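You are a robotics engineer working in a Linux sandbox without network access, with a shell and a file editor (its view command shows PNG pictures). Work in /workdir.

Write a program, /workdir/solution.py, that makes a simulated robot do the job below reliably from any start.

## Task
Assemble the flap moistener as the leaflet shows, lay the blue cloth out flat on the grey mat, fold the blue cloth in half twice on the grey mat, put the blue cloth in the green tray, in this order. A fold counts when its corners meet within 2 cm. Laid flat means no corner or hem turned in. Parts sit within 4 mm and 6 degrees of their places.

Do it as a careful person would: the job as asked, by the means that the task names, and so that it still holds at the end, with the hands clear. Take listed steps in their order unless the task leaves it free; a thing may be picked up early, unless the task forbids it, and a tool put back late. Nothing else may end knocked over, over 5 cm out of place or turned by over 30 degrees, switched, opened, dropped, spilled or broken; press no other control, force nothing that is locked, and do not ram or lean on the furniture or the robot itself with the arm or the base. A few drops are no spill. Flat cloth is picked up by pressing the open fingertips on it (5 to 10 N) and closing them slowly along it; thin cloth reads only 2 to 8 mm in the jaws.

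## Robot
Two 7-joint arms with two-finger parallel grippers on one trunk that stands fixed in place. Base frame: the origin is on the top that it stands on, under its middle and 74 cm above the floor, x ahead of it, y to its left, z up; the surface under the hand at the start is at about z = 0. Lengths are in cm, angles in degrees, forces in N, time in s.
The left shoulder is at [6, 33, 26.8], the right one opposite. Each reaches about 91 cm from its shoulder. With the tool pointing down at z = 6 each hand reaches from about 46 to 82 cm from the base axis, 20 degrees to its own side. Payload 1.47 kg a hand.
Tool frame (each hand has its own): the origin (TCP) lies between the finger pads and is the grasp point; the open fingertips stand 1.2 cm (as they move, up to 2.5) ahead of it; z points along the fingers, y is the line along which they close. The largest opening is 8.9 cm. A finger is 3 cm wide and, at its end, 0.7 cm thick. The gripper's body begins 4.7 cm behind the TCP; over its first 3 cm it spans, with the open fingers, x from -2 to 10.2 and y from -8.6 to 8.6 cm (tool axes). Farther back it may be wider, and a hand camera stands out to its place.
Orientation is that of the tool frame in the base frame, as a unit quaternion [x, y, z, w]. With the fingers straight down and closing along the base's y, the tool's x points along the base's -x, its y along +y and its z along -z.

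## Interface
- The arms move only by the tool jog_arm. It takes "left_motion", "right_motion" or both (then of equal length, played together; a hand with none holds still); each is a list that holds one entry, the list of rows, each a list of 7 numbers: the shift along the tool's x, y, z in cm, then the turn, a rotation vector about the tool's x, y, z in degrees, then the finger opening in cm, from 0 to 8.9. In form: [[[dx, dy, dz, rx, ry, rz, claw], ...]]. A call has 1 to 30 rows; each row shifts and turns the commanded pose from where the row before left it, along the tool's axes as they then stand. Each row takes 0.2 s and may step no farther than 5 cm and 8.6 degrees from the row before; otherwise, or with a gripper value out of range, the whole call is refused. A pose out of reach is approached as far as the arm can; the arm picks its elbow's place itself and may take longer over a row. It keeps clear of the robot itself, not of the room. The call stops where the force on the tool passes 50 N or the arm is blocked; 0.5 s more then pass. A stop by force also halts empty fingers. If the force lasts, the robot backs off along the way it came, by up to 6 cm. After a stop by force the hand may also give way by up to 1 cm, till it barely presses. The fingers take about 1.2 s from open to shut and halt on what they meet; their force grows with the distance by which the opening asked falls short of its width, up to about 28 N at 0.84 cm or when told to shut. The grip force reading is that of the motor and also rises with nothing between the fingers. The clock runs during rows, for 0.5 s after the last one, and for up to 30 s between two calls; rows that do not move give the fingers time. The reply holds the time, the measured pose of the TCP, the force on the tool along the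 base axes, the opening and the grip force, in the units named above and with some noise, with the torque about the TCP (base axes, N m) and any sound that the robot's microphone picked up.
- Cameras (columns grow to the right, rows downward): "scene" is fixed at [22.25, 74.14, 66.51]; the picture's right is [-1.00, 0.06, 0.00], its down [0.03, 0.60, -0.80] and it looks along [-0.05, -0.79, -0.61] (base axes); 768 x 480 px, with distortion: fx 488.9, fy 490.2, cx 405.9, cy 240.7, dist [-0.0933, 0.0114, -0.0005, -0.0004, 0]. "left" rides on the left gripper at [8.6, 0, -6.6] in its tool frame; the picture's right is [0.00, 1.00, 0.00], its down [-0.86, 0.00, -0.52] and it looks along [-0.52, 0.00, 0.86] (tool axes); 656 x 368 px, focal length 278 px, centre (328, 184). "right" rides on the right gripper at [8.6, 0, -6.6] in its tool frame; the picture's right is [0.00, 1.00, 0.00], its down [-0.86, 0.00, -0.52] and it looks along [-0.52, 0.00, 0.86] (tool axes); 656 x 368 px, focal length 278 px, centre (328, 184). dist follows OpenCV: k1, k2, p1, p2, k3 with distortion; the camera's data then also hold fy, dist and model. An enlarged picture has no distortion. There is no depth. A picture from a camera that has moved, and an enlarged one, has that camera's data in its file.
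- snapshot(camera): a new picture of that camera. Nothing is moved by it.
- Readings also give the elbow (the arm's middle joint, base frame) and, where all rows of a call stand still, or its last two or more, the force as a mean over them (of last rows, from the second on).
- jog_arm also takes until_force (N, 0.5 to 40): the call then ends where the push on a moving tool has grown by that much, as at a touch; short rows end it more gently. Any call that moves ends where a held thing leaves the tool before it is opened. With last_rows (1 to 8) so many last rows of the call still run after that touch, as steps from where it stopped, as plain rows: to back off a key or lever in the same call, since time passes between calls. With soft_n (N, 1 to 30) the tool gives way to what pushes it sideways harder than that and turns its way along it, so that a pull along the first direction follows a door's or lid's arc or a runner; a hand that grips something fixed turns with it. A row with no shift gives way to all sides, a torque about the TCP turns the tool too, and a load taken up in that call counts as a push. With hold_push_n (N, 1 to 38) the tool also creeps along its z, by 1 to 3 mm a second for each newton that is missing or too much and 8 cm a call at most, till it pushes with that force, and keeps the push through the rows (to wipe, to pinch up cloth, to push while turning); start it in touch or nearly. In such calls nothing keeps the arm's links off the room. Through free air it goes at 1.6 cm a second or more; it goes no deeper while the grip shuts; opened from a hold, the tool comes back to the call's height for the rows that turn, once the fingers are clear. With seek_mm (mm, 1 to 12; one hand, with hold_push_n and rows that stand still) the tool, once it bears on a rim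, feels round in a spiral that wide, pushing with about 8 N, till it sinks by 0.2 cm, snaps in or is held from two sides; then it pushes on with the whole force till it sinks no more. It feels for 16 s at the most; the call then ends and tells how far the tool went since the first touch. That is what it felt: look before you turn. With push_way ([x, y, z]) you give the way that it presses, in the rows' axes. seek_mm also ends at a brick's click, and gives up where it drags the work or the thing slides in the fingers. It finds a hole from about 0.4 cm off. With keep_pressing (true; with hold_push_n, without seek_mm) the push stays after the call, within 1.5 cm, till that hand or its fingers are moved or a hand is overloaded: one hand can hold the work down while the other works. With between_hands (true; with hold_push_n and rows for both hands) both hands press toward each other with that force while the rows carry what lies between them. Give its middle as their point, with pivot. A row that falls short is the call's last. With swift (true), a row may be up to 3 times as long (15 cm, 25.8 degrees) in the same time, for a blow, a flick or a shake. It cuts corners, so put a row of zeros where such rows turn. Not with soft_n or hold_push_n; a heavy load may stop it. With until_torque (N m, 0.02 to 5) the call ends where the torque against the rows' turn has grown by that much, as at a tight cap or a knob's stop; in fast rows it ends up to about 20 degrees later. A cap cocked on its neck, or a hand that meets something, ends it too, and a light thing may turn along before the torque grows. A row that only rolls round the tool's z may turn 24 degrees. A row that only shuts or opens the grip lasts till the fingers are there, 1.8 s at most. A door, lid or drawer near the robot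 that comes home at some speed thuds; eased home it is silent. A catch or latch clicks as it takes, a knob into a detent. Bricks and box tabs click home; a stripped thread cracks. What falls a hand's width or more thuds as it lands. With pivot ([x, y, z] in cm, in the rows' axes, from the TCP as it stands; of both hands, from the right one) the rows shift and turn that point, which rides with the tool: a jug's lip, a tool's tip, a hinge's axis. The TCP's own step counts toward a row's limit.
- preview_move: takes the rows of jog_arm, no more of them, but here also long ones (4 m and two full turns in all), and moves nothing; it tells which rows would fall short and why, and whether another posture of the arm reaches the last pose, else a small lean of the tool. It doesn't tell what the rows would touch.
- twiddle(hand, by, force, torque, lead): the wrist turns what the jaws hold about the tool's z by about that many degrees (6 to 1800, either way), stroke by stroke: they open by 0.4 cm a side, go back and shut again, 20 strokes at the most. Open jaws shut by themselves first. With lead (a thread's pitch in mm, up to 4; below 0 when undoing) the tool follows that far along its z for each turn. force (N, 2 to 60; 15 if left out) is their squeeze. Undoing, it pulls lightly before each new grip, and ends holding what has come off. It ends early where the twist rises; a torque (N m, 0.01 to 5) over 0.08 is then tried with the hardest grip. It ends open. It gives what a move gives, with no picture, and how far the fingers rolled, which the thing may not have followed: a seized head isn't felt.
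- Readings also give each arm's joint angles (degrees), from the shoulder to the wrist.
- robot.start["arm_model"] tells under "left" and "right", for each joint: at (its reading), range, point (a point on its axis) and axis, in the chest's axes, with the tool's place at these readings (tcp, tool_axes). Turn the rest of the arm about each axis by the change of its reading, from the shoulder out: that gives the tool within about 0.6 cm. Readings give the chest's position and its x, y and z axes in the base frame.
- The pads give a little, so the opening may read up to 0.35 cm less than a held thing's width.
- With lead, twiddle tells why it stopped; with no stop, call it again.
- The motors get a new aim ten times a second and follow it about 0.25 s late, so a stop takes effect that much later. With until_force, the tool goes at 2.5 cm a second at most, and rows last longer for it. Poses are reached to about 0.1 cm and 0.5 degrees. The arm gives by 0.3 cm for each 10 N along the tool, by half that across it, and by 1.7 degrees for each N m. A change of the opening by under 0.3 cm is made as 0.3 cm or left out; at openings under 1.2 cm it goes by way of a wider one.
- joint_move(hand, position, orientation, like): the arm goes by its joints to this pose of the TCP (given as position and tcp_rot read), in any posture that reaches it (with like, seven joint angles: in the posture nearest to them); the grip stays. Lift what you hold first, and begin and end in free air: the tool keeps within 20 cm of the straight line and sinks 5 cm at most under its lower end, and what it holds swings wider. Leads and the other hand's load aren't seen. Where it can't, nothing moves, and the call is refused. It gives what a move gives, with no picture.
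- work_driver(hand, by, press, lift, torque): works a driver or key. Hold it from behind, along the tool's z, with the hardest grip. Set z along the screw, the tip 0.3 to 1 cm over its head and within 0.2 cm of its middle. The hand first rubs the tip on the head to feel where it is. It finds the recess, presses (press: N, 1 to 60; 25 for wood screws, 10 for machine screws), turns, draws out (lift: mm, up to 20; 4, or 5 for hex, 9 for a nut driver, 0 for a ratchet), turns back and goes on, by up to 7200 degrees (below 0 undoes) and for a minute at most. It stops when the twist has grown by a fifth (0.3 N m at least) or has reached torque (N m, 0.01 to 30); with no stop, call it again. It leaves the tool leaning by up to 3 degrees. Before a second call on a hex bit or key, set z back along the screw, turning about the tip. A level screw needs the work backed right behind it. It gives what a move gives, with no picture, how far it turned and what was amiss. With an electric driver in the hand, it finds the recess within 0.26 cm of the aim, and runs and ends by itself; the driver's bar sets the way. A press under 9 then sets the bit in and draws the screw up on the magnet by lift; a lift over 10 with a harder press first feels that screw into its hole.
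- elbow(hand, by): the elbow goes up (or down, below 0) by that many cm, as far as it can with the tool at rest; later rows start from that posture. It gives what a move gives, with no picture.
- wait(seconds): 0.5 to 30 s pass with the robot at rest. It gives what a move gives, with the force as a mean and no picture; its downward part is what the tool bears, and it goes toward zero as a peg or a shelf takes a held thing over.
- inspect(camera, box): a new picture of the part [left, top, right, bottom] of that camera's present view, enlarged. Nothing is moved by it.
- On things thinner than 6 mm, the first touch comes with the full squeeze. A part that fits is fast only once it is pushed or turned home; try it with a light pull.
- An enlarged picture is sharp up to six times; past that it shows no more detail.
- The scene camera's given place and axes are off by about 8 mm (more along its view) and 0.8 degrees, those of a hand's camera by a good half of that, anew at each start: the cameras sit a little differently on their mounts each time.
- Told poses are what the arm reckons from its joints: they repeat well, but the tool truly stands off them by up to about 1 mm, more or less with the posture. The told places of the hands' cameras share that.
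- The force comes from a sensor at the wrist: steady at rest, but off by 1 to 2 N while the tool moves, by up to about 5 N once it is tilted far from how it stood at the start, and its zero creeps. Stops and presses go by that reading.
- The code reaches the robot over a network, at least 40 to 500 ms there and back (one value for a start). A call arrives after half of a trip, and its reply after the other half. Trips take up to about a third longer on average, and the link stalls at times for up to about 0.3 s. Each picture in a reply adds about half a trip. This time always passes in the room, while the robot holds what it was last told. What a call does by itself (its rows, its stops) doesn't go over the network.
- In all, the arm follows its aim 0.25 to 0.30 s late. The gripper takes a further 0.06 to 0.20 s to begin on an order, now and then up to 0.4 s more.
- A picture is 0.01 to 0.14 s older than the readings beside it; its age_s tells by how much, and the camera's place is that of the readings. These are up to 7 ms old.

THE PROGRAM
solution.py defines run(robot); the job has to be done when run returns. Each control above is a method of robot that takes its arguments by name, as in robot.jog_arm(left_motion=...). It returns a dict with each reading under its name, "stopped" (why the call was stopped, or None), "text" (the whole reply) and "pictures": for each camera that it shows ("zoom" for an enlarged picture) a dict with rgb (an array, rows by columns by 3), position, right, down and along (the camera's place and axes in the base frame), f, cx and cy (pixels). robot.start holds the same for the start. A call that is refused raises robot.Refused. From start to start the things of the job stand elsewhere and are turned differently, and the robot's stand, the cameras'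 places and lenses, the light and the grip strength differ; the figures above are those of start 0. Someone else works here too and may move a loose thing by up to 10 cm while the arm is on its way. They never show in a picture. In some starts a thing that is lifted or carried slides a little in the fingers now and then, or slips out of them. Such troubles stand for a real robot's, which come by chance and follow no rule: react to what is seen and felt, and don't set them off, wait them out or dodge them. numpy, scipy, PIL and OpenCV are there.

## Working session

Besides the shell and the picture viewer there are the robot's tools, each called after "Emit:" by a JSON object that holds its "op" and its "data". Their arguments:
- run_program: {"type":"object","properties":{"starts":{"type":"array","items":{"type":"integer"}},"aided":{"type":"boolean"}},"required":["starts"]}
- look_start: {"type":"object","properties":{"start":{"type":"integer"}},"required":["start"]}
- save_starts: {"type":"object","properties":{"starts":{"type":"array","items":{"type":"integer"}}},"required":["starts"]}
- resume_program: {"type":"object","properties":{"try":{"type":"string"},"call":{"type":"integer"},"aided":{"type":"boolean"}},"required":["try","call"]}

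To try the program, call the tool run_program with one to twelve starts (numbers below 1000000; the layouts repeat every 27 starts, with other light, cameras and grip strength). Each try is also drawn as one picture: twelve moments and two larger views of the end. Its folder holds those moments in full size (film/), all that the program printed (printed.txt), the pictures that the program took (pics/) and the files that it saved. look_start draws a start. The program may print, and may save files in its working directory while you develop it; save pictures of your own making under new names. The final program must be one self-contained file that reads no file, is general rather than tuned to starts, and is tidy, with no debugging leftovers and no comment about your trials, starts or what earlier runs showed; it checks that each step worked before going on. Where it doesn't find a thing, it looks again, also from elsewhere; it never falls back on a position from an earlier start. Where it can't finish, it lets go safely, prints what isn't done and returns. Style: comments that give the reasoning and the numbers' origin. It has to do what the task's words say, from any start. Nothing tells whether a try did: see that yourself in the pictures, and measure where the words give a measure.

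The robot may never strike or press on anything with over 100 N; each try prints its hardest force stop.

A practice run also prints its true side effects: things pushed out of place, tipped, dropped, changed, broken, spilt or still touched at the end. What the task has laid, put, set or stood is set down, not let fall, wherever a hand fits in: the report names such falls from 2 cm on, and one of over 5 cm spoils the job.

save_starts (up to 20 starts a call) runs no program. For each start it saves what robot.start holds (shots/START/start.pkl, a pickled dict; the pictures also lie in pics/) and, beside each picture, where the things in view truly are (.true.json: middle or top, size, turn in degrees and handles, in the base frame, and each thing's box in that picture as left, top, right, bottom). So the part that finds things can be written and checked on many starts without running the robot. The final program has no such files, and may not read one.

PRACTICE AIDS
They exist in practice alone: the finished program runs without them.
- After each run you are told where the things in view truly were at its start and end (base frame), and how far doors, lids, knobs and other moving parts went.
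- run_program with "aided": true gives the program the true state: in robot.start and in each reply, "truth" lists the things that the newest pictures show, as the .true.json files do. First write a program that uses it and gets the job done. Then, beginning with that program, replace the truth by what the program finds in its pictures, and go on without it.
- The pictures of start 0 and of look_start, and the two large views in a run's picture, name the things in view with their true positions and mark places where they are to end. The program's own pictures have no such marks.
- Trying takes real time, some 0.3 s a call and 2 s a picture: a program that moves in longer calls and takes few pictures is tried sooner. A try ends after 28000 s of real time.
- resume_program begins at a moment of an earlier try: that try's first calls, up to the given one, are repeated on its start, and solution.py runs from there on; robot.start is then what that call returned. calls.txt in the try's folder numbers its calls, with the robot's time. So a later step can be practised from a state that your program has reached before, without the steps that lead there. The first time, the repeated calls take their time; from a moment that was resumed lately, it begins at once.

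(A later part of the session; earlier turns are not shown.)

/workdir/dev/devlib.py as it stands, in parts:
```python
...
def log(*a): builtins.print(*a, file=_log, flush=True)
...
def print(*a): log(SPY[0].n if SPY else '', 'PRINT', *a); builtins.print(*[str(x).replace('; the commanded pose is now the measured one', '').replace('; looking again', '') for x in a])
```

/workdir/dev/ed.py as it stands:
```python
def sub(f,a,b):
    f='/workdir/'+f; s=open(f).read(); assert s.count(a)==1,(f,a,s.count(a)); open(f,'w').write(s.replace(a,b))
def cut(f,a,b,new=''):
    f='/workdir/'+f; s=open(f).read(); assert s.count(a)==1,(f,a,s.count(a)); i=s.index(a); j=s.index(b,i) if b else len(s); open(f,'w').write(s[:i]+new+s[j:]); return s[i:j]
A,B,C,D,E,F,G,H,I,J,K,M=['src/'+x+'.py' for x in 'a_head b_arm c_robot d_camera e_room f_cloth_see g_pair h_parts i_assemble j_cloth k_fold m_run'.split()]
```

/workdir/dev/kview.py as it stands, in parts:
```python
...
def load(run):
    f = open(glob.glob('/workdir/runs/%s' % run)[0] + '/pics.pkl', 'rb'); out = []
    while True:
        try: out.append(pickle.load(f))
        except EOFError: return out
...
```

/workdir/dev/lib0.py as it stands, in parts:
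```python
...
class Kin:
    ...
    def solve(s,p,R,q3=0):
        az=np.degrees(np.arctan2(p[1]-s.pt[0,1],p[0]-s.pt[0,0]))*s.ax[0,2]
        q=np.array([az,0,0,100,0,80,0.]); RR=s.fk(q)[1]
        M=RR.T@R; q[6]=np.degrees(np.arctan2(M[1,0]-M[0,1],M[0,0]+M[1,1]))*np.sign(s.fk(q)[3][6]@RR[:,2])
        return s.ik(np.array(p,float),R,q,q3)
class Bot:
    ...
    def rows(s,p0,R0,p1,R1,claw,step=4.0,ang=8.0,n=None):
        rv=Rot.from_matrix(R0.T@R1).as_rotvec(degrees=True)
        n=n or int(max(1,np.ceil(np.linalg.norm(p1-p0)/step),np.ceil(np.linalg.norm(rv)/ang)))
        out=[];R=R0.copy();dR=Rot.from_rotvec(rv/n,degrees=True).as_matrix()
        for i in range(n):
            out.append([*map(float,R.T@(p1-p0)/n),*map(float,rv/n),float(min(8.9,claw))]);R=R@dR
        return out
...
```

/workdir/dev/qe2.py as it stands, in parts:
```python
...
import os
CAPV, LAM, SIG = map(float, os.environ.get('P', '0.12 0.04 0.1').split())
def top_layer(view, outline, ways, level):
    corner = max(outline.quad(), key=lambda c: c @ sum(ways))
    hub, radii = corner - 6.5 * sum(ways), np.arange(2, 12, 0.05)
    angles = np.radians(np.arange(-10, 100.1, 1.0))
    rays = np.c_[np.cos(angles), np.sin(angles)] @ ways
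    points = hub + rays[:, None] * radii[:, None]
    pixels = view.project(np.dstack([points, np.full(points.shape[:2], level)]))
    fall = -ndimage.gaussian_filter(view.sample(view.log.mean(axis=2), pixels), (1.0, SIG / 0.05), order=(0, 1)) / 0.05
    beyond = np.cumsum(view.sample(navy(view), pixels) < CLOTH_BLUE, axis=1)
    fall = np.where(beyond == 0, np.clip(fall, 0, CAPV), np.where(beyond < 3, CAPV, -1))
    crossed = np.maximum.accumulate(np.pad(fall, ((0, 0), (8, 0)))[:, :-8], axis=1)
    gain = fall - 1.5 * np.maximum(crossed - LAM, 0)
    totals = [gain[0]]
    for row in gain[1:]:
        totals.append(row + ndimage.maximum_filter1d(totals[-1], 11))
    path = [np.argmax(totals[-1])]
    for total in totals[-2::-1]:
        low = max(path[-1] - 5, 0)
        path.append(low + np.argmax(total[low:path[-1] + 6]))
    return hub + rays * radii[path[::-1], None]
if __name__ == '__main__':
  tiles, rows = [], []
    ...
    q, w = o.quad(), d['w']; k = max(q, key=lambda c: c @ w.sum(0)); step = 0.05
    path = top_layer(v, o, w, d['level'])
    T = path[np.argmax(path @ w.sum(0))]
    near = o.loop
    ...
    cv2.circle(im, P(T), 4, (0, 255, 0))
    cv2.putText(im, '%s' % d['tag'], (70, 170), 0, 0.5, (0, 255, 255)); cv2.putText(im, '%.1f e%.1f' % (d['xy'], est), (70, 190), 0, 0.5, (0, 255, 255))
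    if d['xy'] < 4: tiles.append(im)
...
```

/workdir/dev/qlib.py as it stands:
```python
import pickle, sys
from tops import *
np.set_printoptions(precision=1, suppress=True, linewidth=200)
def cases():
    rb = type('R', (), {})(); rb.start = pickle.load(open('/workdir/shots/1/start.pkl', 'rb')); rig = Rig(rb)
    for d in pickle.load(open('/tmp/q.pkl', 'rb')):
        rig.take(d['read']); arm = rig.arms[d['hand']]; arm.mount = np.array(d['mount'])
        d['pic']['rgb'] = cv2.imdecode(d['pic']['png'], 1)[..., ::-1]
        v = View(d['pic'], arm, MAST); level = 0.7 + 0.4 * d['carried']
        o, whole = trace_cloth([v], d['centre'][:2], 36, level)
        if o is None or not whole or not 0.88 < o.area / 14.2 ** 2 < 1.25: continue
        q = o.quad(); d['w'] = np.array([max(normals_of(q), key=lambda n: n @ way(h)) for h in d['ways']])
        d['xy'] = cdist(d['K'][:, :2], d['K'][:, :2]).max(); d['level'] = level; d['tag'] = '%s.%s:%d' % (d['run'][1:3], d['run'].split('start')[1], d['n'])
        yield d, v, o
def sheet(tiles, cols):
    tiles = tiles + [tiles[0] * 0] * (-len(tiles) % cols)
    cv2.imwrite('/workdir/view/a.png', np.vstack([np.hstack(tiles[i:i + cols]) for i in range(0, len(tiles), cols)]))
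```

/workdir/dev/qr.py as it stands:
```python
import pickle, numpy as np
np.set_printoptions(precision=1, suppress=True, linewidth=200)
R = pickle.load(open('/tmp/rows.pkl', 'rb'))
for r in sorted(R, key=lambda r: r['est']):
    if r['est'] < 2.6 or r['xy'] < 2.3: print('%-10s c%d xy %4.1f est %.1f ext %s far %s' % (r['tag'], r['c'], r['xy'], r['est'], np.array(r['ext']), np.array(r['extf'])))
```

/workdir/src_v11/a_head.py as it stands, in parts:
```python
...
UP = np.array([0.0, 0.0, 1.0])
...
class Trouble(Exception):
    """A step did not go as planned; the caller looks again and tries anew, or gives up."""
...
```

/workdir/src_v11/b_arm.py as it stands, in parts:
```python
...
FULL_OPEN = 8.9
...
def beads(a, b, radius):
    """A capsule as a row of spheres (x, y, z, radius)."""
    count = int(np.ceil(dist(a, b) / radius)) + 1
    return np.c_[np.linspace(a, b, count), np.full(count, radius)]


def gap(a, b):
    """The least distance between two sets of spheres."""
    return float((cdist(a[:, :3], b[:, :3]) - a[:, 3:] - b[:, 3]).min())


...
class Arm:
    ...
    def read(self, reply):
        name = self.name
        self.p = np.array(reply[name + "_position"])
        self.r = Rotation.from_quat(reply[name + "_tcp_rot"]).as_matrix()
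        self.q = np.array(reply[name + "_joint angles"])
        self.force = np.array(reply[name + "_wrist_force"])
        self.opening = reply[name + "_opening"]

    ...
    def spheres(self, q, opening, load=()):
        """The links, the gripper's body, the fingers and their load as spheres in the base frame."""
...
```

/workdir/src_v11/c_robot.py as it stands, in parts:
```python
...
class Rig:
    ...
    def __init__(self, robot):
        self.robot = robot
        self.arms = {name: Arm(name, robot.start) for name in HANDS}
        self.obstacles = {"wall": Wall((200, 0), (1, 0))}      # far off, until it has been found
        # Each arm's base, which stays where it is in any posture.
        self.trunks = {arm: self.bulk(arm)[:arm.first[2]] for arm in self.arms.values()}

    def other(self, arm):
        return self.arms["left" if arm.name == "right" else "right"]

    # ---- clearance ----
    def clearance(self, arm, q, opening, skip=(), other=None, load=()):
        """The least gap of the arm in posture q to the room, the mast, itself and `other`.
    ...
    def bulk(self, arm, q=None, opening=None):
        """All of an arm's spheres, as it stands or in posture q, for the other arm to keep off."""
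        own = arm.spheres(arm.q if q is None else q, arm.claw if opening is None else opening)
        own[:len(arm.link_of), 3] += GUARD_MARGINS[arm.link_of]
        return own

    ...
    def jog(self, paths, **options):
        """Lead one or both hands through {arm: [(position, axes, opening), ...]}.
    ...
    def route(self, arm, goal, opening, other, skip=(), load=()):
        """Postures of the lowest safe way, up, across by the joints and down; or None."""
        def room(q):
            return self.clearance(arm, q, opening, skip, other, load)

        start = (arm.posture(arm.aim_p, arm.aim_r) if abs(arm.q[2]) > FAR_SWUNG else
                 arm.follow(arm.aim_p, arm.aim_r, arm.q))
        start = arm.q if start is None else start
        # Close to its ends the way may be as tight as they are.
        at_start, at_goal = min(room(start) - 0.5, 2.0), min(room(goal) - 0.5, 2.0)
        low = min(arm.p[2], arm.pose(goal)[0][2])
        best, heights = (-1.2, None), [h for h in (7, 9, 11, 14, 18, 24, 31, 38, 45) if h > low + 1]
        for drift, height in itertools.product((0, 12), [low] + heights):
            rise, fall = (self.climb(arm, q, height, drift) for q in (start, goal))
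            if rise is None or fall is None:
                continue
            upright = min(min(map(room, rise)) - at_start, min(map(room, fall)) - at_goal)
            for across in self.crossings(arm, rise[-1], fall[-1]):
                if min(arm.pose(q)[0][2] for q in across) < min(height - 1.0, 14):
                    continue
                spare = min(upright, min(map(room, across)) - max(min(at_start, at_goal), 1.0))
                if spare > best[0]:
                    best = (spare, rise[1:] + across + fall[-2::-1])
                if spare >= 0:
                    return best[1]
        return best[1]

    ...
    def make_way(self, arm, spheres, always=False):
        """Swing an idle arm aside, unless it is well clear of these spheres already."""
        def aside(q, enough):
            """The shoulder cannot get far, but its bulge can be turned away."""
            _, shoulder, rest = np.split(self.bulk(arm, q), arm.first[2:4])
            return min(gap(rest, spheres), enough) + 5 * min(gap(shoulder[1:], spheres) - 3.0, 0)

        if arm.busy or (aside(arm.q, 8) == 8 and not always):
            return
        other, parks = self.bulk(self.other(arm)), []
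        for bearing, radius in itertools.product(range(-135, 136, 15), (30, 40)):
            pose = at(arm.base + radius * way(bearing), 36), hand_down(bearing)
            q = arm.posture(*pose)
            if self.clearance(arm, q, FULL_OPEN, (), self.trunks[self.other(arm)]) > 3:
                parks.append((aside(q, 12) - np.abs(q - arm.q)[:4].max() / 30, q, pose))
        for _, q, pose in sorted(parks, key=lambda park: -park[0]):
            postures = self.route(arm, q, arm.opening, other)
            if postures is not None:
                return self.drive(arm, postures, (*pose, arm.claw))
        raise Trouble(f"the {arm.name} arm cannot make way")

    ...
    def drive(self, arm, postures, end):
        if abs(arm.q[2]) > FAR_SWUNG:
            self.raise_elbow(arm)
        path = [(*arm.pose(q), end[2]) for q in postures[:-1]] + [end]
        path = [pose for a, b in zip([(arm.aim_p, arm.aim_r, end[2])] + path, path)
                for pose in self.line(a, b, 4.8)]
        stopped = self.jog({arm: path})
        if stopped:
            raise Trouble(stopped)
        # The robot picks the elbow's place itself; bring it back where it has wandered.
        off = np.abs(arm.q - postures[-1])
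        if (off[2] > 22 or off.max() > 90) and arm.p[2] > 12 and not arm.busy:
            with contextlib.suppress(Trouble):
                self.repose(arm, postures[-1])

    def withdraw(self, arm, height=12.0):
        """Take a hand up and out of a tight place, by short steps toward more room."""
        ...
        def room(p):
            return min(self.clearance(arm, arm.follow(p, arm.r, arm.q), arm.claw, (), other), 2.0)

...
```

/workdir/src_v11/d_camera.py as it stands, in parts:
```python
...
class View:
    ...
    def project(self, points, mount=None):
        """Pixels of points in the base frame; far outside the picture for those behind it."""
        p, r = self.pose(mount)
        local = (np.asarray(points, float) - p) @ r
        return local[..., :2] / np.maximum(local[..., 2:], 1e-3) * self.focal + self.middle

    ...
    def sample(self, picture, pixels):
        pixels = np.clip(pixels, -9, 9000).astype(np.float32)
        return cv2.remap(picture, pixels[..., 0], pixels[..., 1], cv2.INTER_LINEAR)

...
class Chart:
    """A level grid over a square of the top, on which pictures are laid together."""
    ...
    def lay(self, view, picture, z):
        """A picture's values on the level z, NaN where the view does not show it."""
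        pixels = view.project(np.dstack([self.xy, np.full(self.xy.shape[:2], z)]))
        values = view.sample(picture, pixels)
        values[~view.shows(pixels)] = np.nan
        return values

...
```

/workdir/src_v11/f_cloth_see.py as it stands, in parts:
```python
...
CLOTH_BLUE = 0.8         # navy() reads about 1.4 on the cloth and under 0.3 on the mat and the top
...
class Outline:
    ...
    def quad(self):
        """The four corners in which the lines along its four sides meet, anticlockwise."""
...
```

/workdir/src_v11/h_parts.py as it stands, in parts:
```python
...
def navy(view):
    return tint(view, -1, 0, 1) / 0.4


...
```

View /workdir/view/a.png

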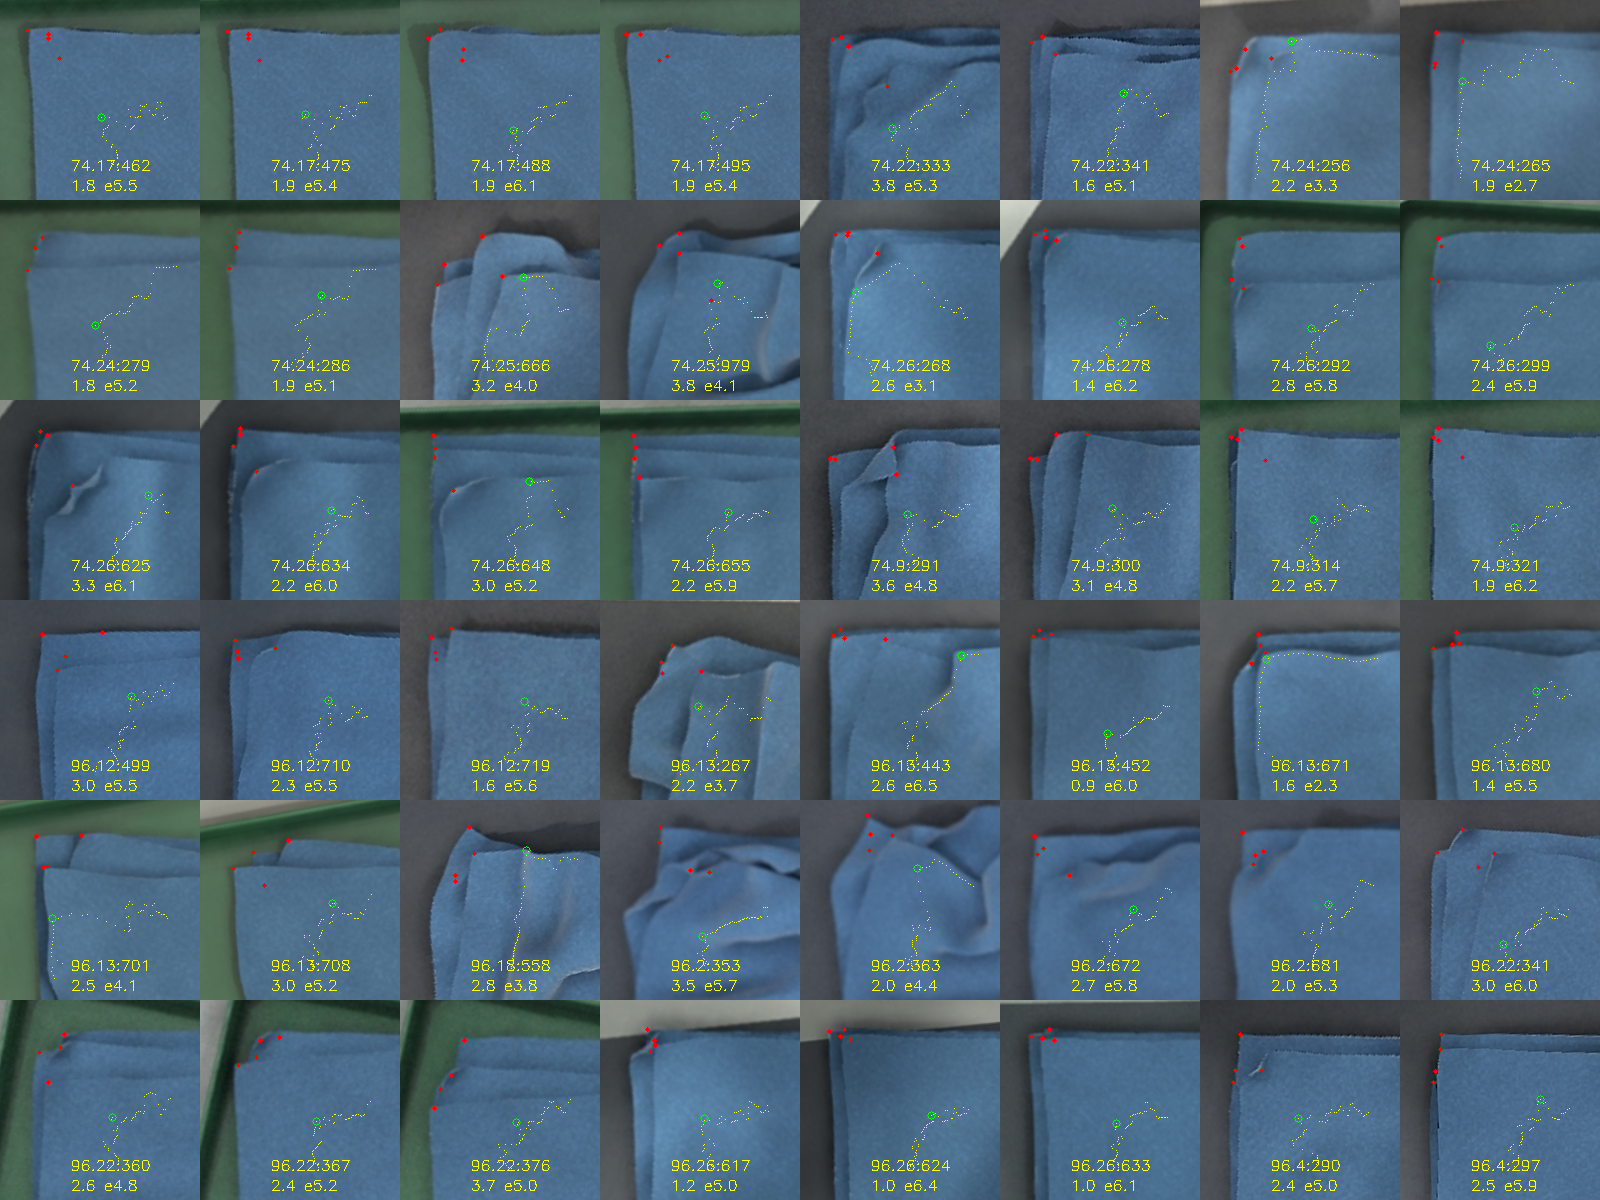

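```bash
cd /workdir/dev; python3 - <<'EOF'
s = open('qe2.py').read()
a, b = s.index('def top_layer'), s.index("if __name__")
s = s[:a] + '''
def top_corner(view, corner, ways, level):
    depths, spans, lines = np.arange(-1.5, 7, 0.05), np.arange(1.5, 6.5, 0.1), []
    for out, along in (ways, ways[::-1]):
        found = []
        for slope in np.arange(-0.35, 0.36, 0.05):
            points = corner - spans[:, None, None] * along - (depths + slope * (spans[:, None] - 4))[..., None] * out
            pixels = view.project(np.dstack([points, np.full(points.shape[:2], level)]))
            rise = ndimage.gaussian_filter(view.sample(view.log.mean(axis=2), pixels), (3, SIG / 0.05), order=(0, 1)) / 0.05
            blue = ndimage.gaussian_filter1d(np.float32(view.sample(navy(view), pixels) > CLOTH_BLUE), SIG / 0.05, order=1) / 0.05
            found.append((np.maximum(np.percentile(rise, 30, axis=0), np.mean(blue, axis=0) / 8), slope))
        strength = np.max([f[0] for f in found], axis=0)
        peaks = np.flatnonzero((strength == ndimage.maximum_filter1d(strength, 11)) & (strength > min(CAPV, strength.max() - 1e-6)))
        slope = max(found, key=lambda f: f[0][peaks[-1]])[1]
        lines.append((depths[peaks[-1]] - 4 * slope, slope, strength[peaks[-1]]))
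    (a, s, u), (b, t, w) = lines
    x, y = np.linalg.solve([[1, -s], [-t, 1]], [a, b])
    return corner - x * ways[0] - y * ways[1], lines
''' + s[b:]
s = s.replace("""    path = top_layer(v, o, w, d['level'])
    T = path[np.argmax(path @ w.sum(0))]""", """    T, lines = top_corner(v, k, w, d['level']); path = [k - sp * al - (l[0] + l[1] * sp) * ou for (ou, al), l in zip((w, w[::-1]), lines) for sp in np.arange(1.5, 6.5, 0.1)]""")
s = s.replace("'0.12 0.04 0.1'", "'0.06 0.04 0.08'").replace("'%s' % d['tag'], (70, 170)", "'%s' % d['tag'], (70, 170), 0, 0.5, (0, 255, 255)); cv2.putText(im, '%.2f %.2f' % (lines[0][2], lines[1][2]), (70, 150)")
open('qe2.py', 'w').write(s)
EOF
OMP_NUM_THREADS=1 python3 qe2.py 30 && python3 qr.py | awk '{printf "%s %s/%s; ", $1, $4, $6}'
```

```text
124 81
58.13:390 1.4/0.3; 74.17:462 1.8/0.4; 96.8:472 20.3/0.4; 74.17:475 1.9/0.4; 71.15:511 0.6/0.5; 71.15:522 0.6/0.5; 96.26:633 1.0/0.5; 74.17:455 1.8/0.6; 74.17:495 1.9/0.7; 71.13:312 15.5/0.7; 74.17:488 1.9/0.8; 96.26:282 15.8/0.9; 58.15:629 20.1/0.9; 96.2:681 2.0/1.0; 74.22:341 1.6/1.0; 74.9:321 1.9/1.1; 71.3:643 1.9/1.2; 71.15:486 1.5/1.3; 58.13:381 2.1/1.5; 58.21:334 12.0/1.5; 96.13:701 2.5/1.5; 58.15:610 19.3/1.5; 71.0:276 1.6/1.6; 96.4:322 2.6/1.6; 74.9:314 2.2/1.7; 58.21:587 1.8/1.7; 96.26:259 14.1/1.7; 96.4:334 1.9/1.8; 71.3:625 2.1/1.8; 71.20:714 19.4/1.9; 58.21:579 2.2/1.9; 58.19:277 1.4/2.0; 74.17:247 2.5/2.0; 74.24:286 1.9/2.0; 71.3:651 1.6/2.1; 71.3:808 2.4/2.1; 74.24:279 1.8/2.1; 96.22:367 2.4/2.3; 74.26:299 2.4/2.3; 96.13:671 1.6/2.3; 74.26:268 2.6/2.4; 58.19:288 1.5/2.5; 58.21:315 13.0/2.5; 74.26:292 2.8/2.5; 74.17:254 2.5/2.6; 74.24:256 2.2/2.7; 74.24:265 1.9/2.8; 96.26:617 1.2/3.7; 74.26:655 2.2/3.9; 58.3:527 2.1/4.0; 74.26:634 2.2/4.4; 96.2:363 2.0/4.5; 58.3:513 2.1/4.8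; 58.3:504 1.9/5.3; 74.26:278 1.4/5.3; 71.15:497 1.5/6.1; 96.26:624 1.0/6.2; 96.4:313 2.1/6.3; 74.17:441 0.9/6.3; 96.13:452 0.9/6.3; 96.13:267 2.2/6.4; 96.13:680 1.4/6.6; 96.12:719 1.6/6.7; 96.12:710 2.3/6.8; 71.20:448 1.8/7.0; 71.20:456 1.7/7.1; 74.17:233 2.1/7.5; 71.0:268 2.0/7.9; 
```

```bash
cd /workdir/dev; python3 - <<'EOF'
s = open('qe2.py').read()
s = s.replace("found.append((np.maximum(np.percentile(rise, 30, axis=0), np.mean(blue, axis=0) / 8), slope))", "found.append((np.maximum(np.percentile(rise, 30, axis=0), np.mean(blue, axis=0) / 8), slope)); noise = np.median(np.abs(rise[:, 70:]))")
s = s.replace("min(CAPV, strength.max() - 1e-6)", "min(CAPV + LAM * noise, strength.max() - 1e-6)")
open('qe2.py', 'w').write(s)
EOF
cat > qs.py <<'EOF'
import pickle, numpy as np
R = [r for r in pickle.load(open('/tmp/rows.pkl', 'rb')) if r['xy'] < 4]
e = np.array([np.linalg.norm(r['K'] - r['T'], axis=1).min() for r in R]); xy = np.array([r['xy'] for r in R]); est = np.array([r['est'] for r in R])
print('T off>0.8: %d >2: %d of %d' % ((e > 0.8).sum(), (e > 2).sum(), len(R)), 'good rejected', ((xy <= 2) & (est > 2)).sum(), 'of', (xy <= 2).sum(), 'bad accepted', ((xy > 2.05) & (est <= 2)).sum(), 'of', (xy > 2.05).sum())
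EOF
for p in "0.10 0 0.08" "0.05 1.5 0.08" "0.07 1.5 0.08" "0.04 2.2 0.08" "0.05 1.5 0.12"; do echo -n "$p: "; P="$p" OMP_NUM_THREADS=1 python3 qe2.py 30 >/dev/null; python3 qs.py; done
```

```text
0.10 0 0.08: T off>0.8: 21 >2: 10 of 81 good rejected 5 of 34 bad accepted 17 of 44
0.05 1.5 0.08: T off>0.8: 16 >2: 3 of 81 good rejected 5 of 34 bad accepted 21 of 44
0.07 1.5 0.08: T off>0.8: 12 >2: 2 of 81 good rejected 5 of 34 bad accepted 23 of 44
0.04 2.2 0.08: T off>0.8: 12 >2: 2 of 81 good rejected 5 of 34 bad accepted 23 of 44
0.05 1.5 0.12: T off>0.8: 15 >2: 2 of 81 good rejected 5 of 34 bad accepted 20 of 44
```

```bash
cd /workdir/dev; P="0.06 1.6 0.09" OMP_NUM_THREADS=1 python3 qe2.py 30; python3 qs.py; python3 - <<'EOF'
import pickle, numpy as np
np.set_printoptions(precision=1, suppress=True, linewidth=200)
R = pickle.load(open('/tmp/rows.pkl', 'rb'))
for r in sorted(R, key=lambda r: r['xy']):
    if (r['xy'] > 2.05 and r['est'] < 2.0 and r['xy'] < 12) or (r['xy'] <= 2.05 and r['est'] > 2): print('%-10s c%d xy %4.1f est %.1f ext %s T %s K' % (r['tag'], r['c'], r['xy'], r['est'], np.array(r['ext']), r['T']), *r['K'][np.argsort(r['z'])])
EOF
```

```text
124 81
T off>0.8: 11 >2: 2 of 81 good rejected 5 of 34 bad accepted 22 of 44
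96.13:671  c0 xy  1.6 est 2.3 ext [1.5 0.5] T [-1.5 -1. ] K [-1.6 -0.8] [-1.4 -0.3] [-1.1 -1.7] [-1.8 -1.2]
71.3:651   c1 xy  1.6 est 2.1 ext [ 1.4 -1.4] T [-1.1 -0.4] K [-1.6 -1.3] [-0.9  0.1] [-1.4 -0.5] [-1.   0.4]
74.24:279  c1 xy  1.8 est 2.1 ext [0.2 0.6] T [ 0.3 -2. ] K [-0.3 -0.9] [-0.2 -0.9] [ 0.2 -2. ] [-0.6 -0.3]
74.24:286  c1 xy  1.9 est 2.0 ext [0.3 0.7] T [ 0.2 -1.9] K [-0.3 -0.9] [-0.3 -0.8] [ 0.1 -1.9] [-0.5 -0.1]
58.3:504   c0 xy  1.9 est 3.3 ext [0.1 0.6] T [ 0.  -2.8] K [-1.1 -0.6] [ 0.1 -1.5] [-0.5 -2.3] [-1.5 -0.9]
96.2:363   c0 xy  2.0 est 3.8 ext [ 2.2 -0.5] T [-2.6 -0.1] K [-2.  -0.1] [-1.9 -0.9] [-1.9  0.9] [-3.1  0. ]
71.0:268   c1 xy  2.0 est 2.3 ext [-0.   0.4] T [-0.1 -2.4] K [-0.  -0.5] [ 0.2 -0.2] [-0.4 -0.2] [-0.1 -2.1]
74.17:233  c0 xy  2.1 est 1.3 ext [0.2 0.4] T [-1.4 -0.8] K [-0.8 -0.7] [-0.4 -0.7] [-0.1 -0.1] [-1.6 -1.2]
96.4:313   c1 xy  2.1 est 1.5 ext [0.3 0.5] T [-0.1 -1.5] K [-0.1 -2.2] [-0.7 -1.9] [-0.7 -0.2] [-0.3 -1.8]
58.3:527   c0 xy  2.1 est 2.0 ext [0.3 0.8] T [ 0.1 -1.9] K [-1.3 -0.7] [ 0.  -1.6] [ 0.1 -2.1] [-0.8 -0.4]
58.13:381  c0 xy  2.1 est 0.4 ext [0.2 0. ] T [-0.1 -0. ] K [-0.8 -1.3] [-0.3 -1. ] [-0.2  0. ] [-1.9 -1.1]
74.9:314   c1 xy  2.2 est 0.6 ext [-0.   0.1] T [-0.3  0.1] K [-0.4 -0.4] [-0.1 -0.4] [-1.8 -1.5] [-0.6  0. ]
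74.26:655  c1 xy  2.2 est 1.9 ext [0.3 1.1] T [-0.3 -2.2] K [-0.2 -0.3] [-0.2 -1.4] [-0.2 -0.9] [-0.4 -2.3]
74.26:634  c0 xy  2.2 est 1.8 ext [0.1 0.5] T [-0.7 -1.8] K [-0.5 -0.2] [-0.2 -0.8] [-1.3 -2.1] [-0.5  0.1]
58.21:579  c0 xy  2.2 est 1.9 ext [0.5 0.3] T [-2.2 -0.9] K [-0.6  0.1] [-0.7 -0.4] [-1.7 -0.5] [-2.5 -0.7]
96.12:710  c0 xy  2.3 est 1.3 ext [0.2 0.4] T [-1.1  0. ] K [-0.3 -0.5] [-0.5 -1.4] [-0.4 -1.1] [-2.3 -1. ]
96.4:290   c0 xy  2.4 est 0.7 ext [0.3 1.1] T [-0.5 -0.9] K [-0.3 -2. ] [-0.2 -2.6] [-0.5 -0.3] [-1.6 -2. ]
96.4:297   c0 xy  2.5 est 0.7 ext [0.3 1. ] T [-0.4 -0.8] K [-0.3 -2.1] [-0.2 -2.6] [-0.6 -0.2] [-0.6 -1. ]
96.13:701  c1 xy  2.5 est 1.5 ext [0.8 0.8] T [-0.5 -1.9] K [-0.8 -1.8] [-0.3 -0.3] [-2.6 -0.2] [-0.6 -1.8]
74.17:247  c1 xy  2.5 est 2.0 ext [0.  0.5] T [-0.  -2.2] K [-0.4 -0.7] [-0.3 -0.4] [-0.1 -0.3] [-0.2 -2.8]
74.17:432  c0 xy  2.5 est 1.1 ext [0.7 0.5] T [-1.8 -0.5] K [-1.2 -0.9] [-0.7 -0.6] [-1.9 -2.3] [-3.1 -1.1]
96.4:322   c1 xy  2.6 est 1.6 ext [1.6 0.1] T [-0.2 -1.1] K [-1.7 -2.8] [-1.5 -0.3] [-2.1 -2.3] [-0.5 -1.4]
74.26:268  c0 xy  2.6 est 1.3 ext [ 0.7 -0.1] T [-1.4  0. ] K [-0.3 -0.2] [-0.9 -0.3] [-0.9 -0.1] [-2.4 -1.2]
96.2:672   c0 xy  2.7 est 1.6 ext [0.3 0.2] T [-0.1 -1.8] K [-0.6 -0.9] [-0.3 -1.2] [-0.2 -0.3] [-1.9 -2.2]
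74.26:648  c1 xy  3.0 est 0.7 ext [0.3 0.9] T [ 0.1 -0.9] K [-0.2 -0.3] [-1.1 -3. ] [-0.2 -1.4] [-0.3 -0.9]
96.13:708  c1 xy  3.0 est 1.5 ext [1.3 1.7] T [-0.2 -1.7] K [-1.8 -2.8] [-1.2 -1.2] [-0.2 -1.9] [-2.9 -0.7]
96.12:499  c0 xy  3.0 est 1.7 ext [1.9 0.3] T [-1.4 -1.9] K [-1.8 -1.4] [-3.6 -0.2] [-0.6 -0.3] [-1.5 -2.1]
74.26:625  c0 xy  3.3 est 1.1 ext [0.  0.4] T [0.1 0. ] K [-0.5 -0. ] [-0.3 -0.8] [-2.1 -2.8] [-0.9 -0.3]
74.22:333  c0 xy  3.8 est 0.8 ext [0.  0.1] T [-0.8 -0.3] K [-0.1 -0.5] [-0.6 -0.3] [-2.8 -2.8] [-0.9 -0.8]
74.12:516  c0 xy  4.0 est 0.7 ext [0.  0.2] T [-0.6 -0.7] K [-0.4  0.1] [-0.8 -0.4] [-0.1 -1.1] [-2.9 -2.8]
74.17:224  c0 xy  4.3 est 2.0 ext [0.  0.4] T [-0.2 -0.1] K [-0.7 -0.9] [-0.5 -1.1] [-4.  -3.5] [-1.1 -0.9]
74.12:372  c0 xy  5.2 est 0.8 ext [0.3 0.9] T [-0.2 -1.1] K [-5.  -1.7] [ 0.1 -0.7] [-0.2 -0.3] [-2.2 -1.5]
96.12:307  c0 xy  7.4 est 1.8 ext [1.3 0.1] T [-0.7 -0.6] K [-1.8 -0.9] [-7.2 -4.1] [-1.2 -0.6] [-0.7 -0.7]
96.12:316  c0 xy  8.0 est 1.0 ext [1.4 0.2] T [ 0.  -0.5] K [-1.6 -0.9] [-7.2 -4.2] [-0.1 -0.5] [-0.3 -0.2]
58.21:334  c0 xy 12.0 est 1.2 ext [0.9 1.3] T [-0.  -0.3] K [-1.7 -1.5] [-0.6 -0.9] [ -6.6 -11.3] [-0.7 -0.8]
```

View /workdir/view/a.png

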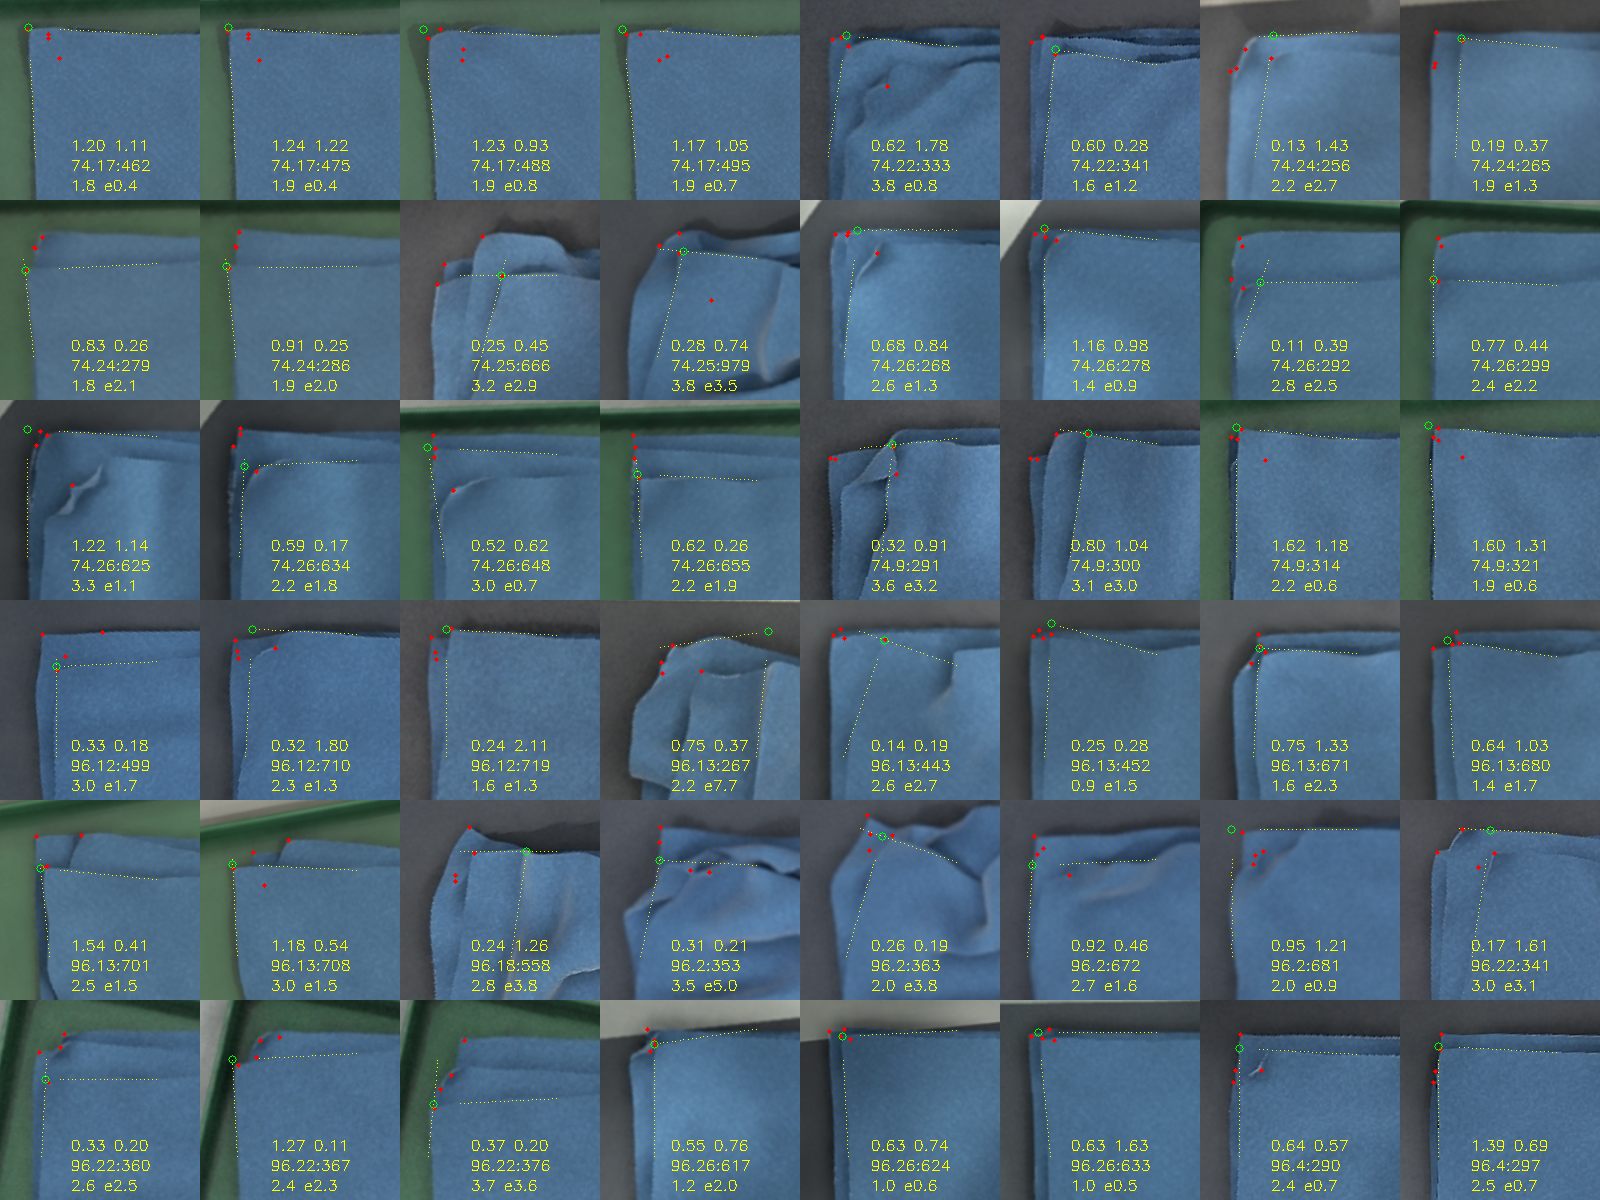

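```bash
cd /workdir/dev; cat > qe3.py <<'EOF'
from qlib import *
out = []
for d, v, o in cases():
    q = o.quad(); ch = Chart(q.mean(0), 4.0, 0.05); X = q.mean(0) + (ch.xy - q.mean(0)) @ d['w']; ch.xy = X
    L = ch.lay(v, v.log.mean(2), d['level']); g = ndimage.gaussian_gradient_magnitude(L, 3) / 0.05
    out.append((np.percentile(g, 98), d['xy'], d['tag']))
print(' '.join('%.2f/%.0f' % x[:2] for x in sorted(out) if x[0] > 0.075 or x[1] > 9))
EOF
OMP_NUM_THREADS=1 python3 qe3.py
python3 - <<'EOF'
from ed import *
sub(C, '''        self.trunks = {arm: self.bulk(arm)[:arm.first[2]] for arm in self.arms.values()}
''', '''        self.trunks = {arm: self.bulk(arm)[:arm.first[2]] for arm in self.arms.values()}
        # With the shoulder and the upper arm, which stand about upright when it is parked.
        self.posts = {arm: np.vstack([trunk, beads(arm.shoulder, arm.shoulder + 24 * UP, 8.0)])
                      for arm, trunk in self.trunks.items()}
''')
sub(C, '''        # Close to its ends the way may be as tight as they are.
        at_start, at_goal = min(room(start) - 0.5, 2.0), min(room(goal) - 0.5, 2.0)
''', '''        if gap(arm.spheres(goal, opening)[arm.first[2]:], other) < 0.5 or room(goal) < -1.0:
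            return None
        # Close to its ends the way may be as tight as they are, but it never digs in deeper.
        at_start, at_goal = min(room(start) - 0.5, 2.0), min(room(goal) - 0.5, 2.0)
        tightest = min(at_start + 0.3, at_goal + 0.3, -0.5)
''')
sub(C, '''            upright = min(min(map(room, rise)) - at_start, min(map(room, fall)) - at_goal)
''', '''            rising, falling = min(map(room, rise)), min(map(room, fall))
            upright = min(rising - at_start, falling - at_goal)
            if min(rising, falling) < tightest or upright <= best[0]:
                continue
''')
sub(C, '''            if self.clearance(arm, q, FULL_OPEN, (), self.trunks[self.other(arm)]) > 3:
''', '''            if self.clearance(arm, q, FULL_OPEN, (), other) > 2.5 and aside(q, 99) > -12:
''')
sub(C, '''        stopped = self.jog({arm: path})
        if stopped:
            raise Trouble(stopped)
''', '''        stopped = self.jog({arm: path})
        if stopped:
            if not arm.busy:
                self.withdraw(arm)
            raise Trouble(stopped)
''')
EOF
grep -n "C =\|C=" ed.py | cut -c1-200; grep -n "make_way\|clear_for\|trunks" ../src/*.py | cut -c1-150
```

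```text
0.08/2 0.08/2 0.08/2 0.09/3 0.09/2 0.09/2 0.09/2 0.09/2 0.09/2 0.09/1 0.09/1 0.09/2 0.09/2 0.10/2 0.10/2 0.10/1 0.10/2 0.10/2 0.10/3 0.10/8 0.10/4 0.10/2 0.10/7 0.10/2 0.10/1 0.10/3 0.11/2 0.11/1 0.11/5 0.11/4 0.11/2 0.11/2 0.11/2 0.11/7 0.11/1 0.11/2 0.11/4 0.11/1 0.12/3 0.12/2 0.12/3 0.12/1 0.12/5 0.12/1 0.12/2 0.12/3 0.12/4 0.12/2 0.13/8 0.13/2 0.13/1 0.13/2 0.14/2 0.14/2 0.14/2 0.14/2 0.14/2 0.14/5 0.14/3 0.14/2 0.14/5 0.15/1 0.15/3 0.15/1 0.15/5 0.15/2 0.16/2 0.16/3 0.16/2 0.16/1 0.17/4 0.17/2 0.17/5 0.17/2 0.18/2 0.18/9 0.19/3 0.19/3 0.19/3 0.21/4 0.21/3 0.21/3 0.21/4 0.22/4 0.22/2 0.24/4 0.24/3 0.27/2 0.30/2 0.31/11 0.31/4 0.32/18 0.34/15 0.36/3 0.41/4 0.50/12 0.53/2 0.61/21 0.61/19 0.64/19 0.67/13 0.68/3 0.69/2 0.75/15 0.78/14 0.78/20 0.79/20 0.80/16 0.81/16 0.83/13 0.87/12 0.90/10 0.92/6 0.93/7 0.93/20 1.04/20 1.09/19 1.11/4 1.15/16 1.16/14 1.21/18 1.31/4 1.39/16 1.47/4
../src/c_robot.py:15:        self.trunks = {arm: self.bulk(arm)[:arm.first[2]] for arm in self.arms.values()}
../src/c_robot.py:18:                      for arm, trunk in self.trunks.items()}
../src/c_robot.py:281:        return self.bulk(arm) if arm.busy else self.trunks[arm]
../src/c_robot.py:283:    def make_way(self, arm, spheres, always=False):
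../src/c_robot.py:313:                    self.make_way(arm, self.bulk(self.other(arm)), always=True)
../src/c_robot.py:325:            self.make_way(other, np.vstack(swept + ([] if also_clear is None else [also_clear])))
../src/g_pair.py:63:        room = rig.clearance(arm, q, spot.opening, (), rig.trunks[rig.other(arm)])
../src/g_pair.py:118:                    spheres = rig.bulk(other, qs[other], 0) if other in qs else rig.trunks[other]
../src/g_pair.py:133:    def clear_for(self, arm, poses):
../src/g_pair.py:136:        rig.make_way(rig.other(arm), np.vstack(
../src/g_pair.py:145:                    self.clear_for(order[0], poses)
../src/j_cloth.py:532:                    self.planner.clear_for(arm, poses)
```

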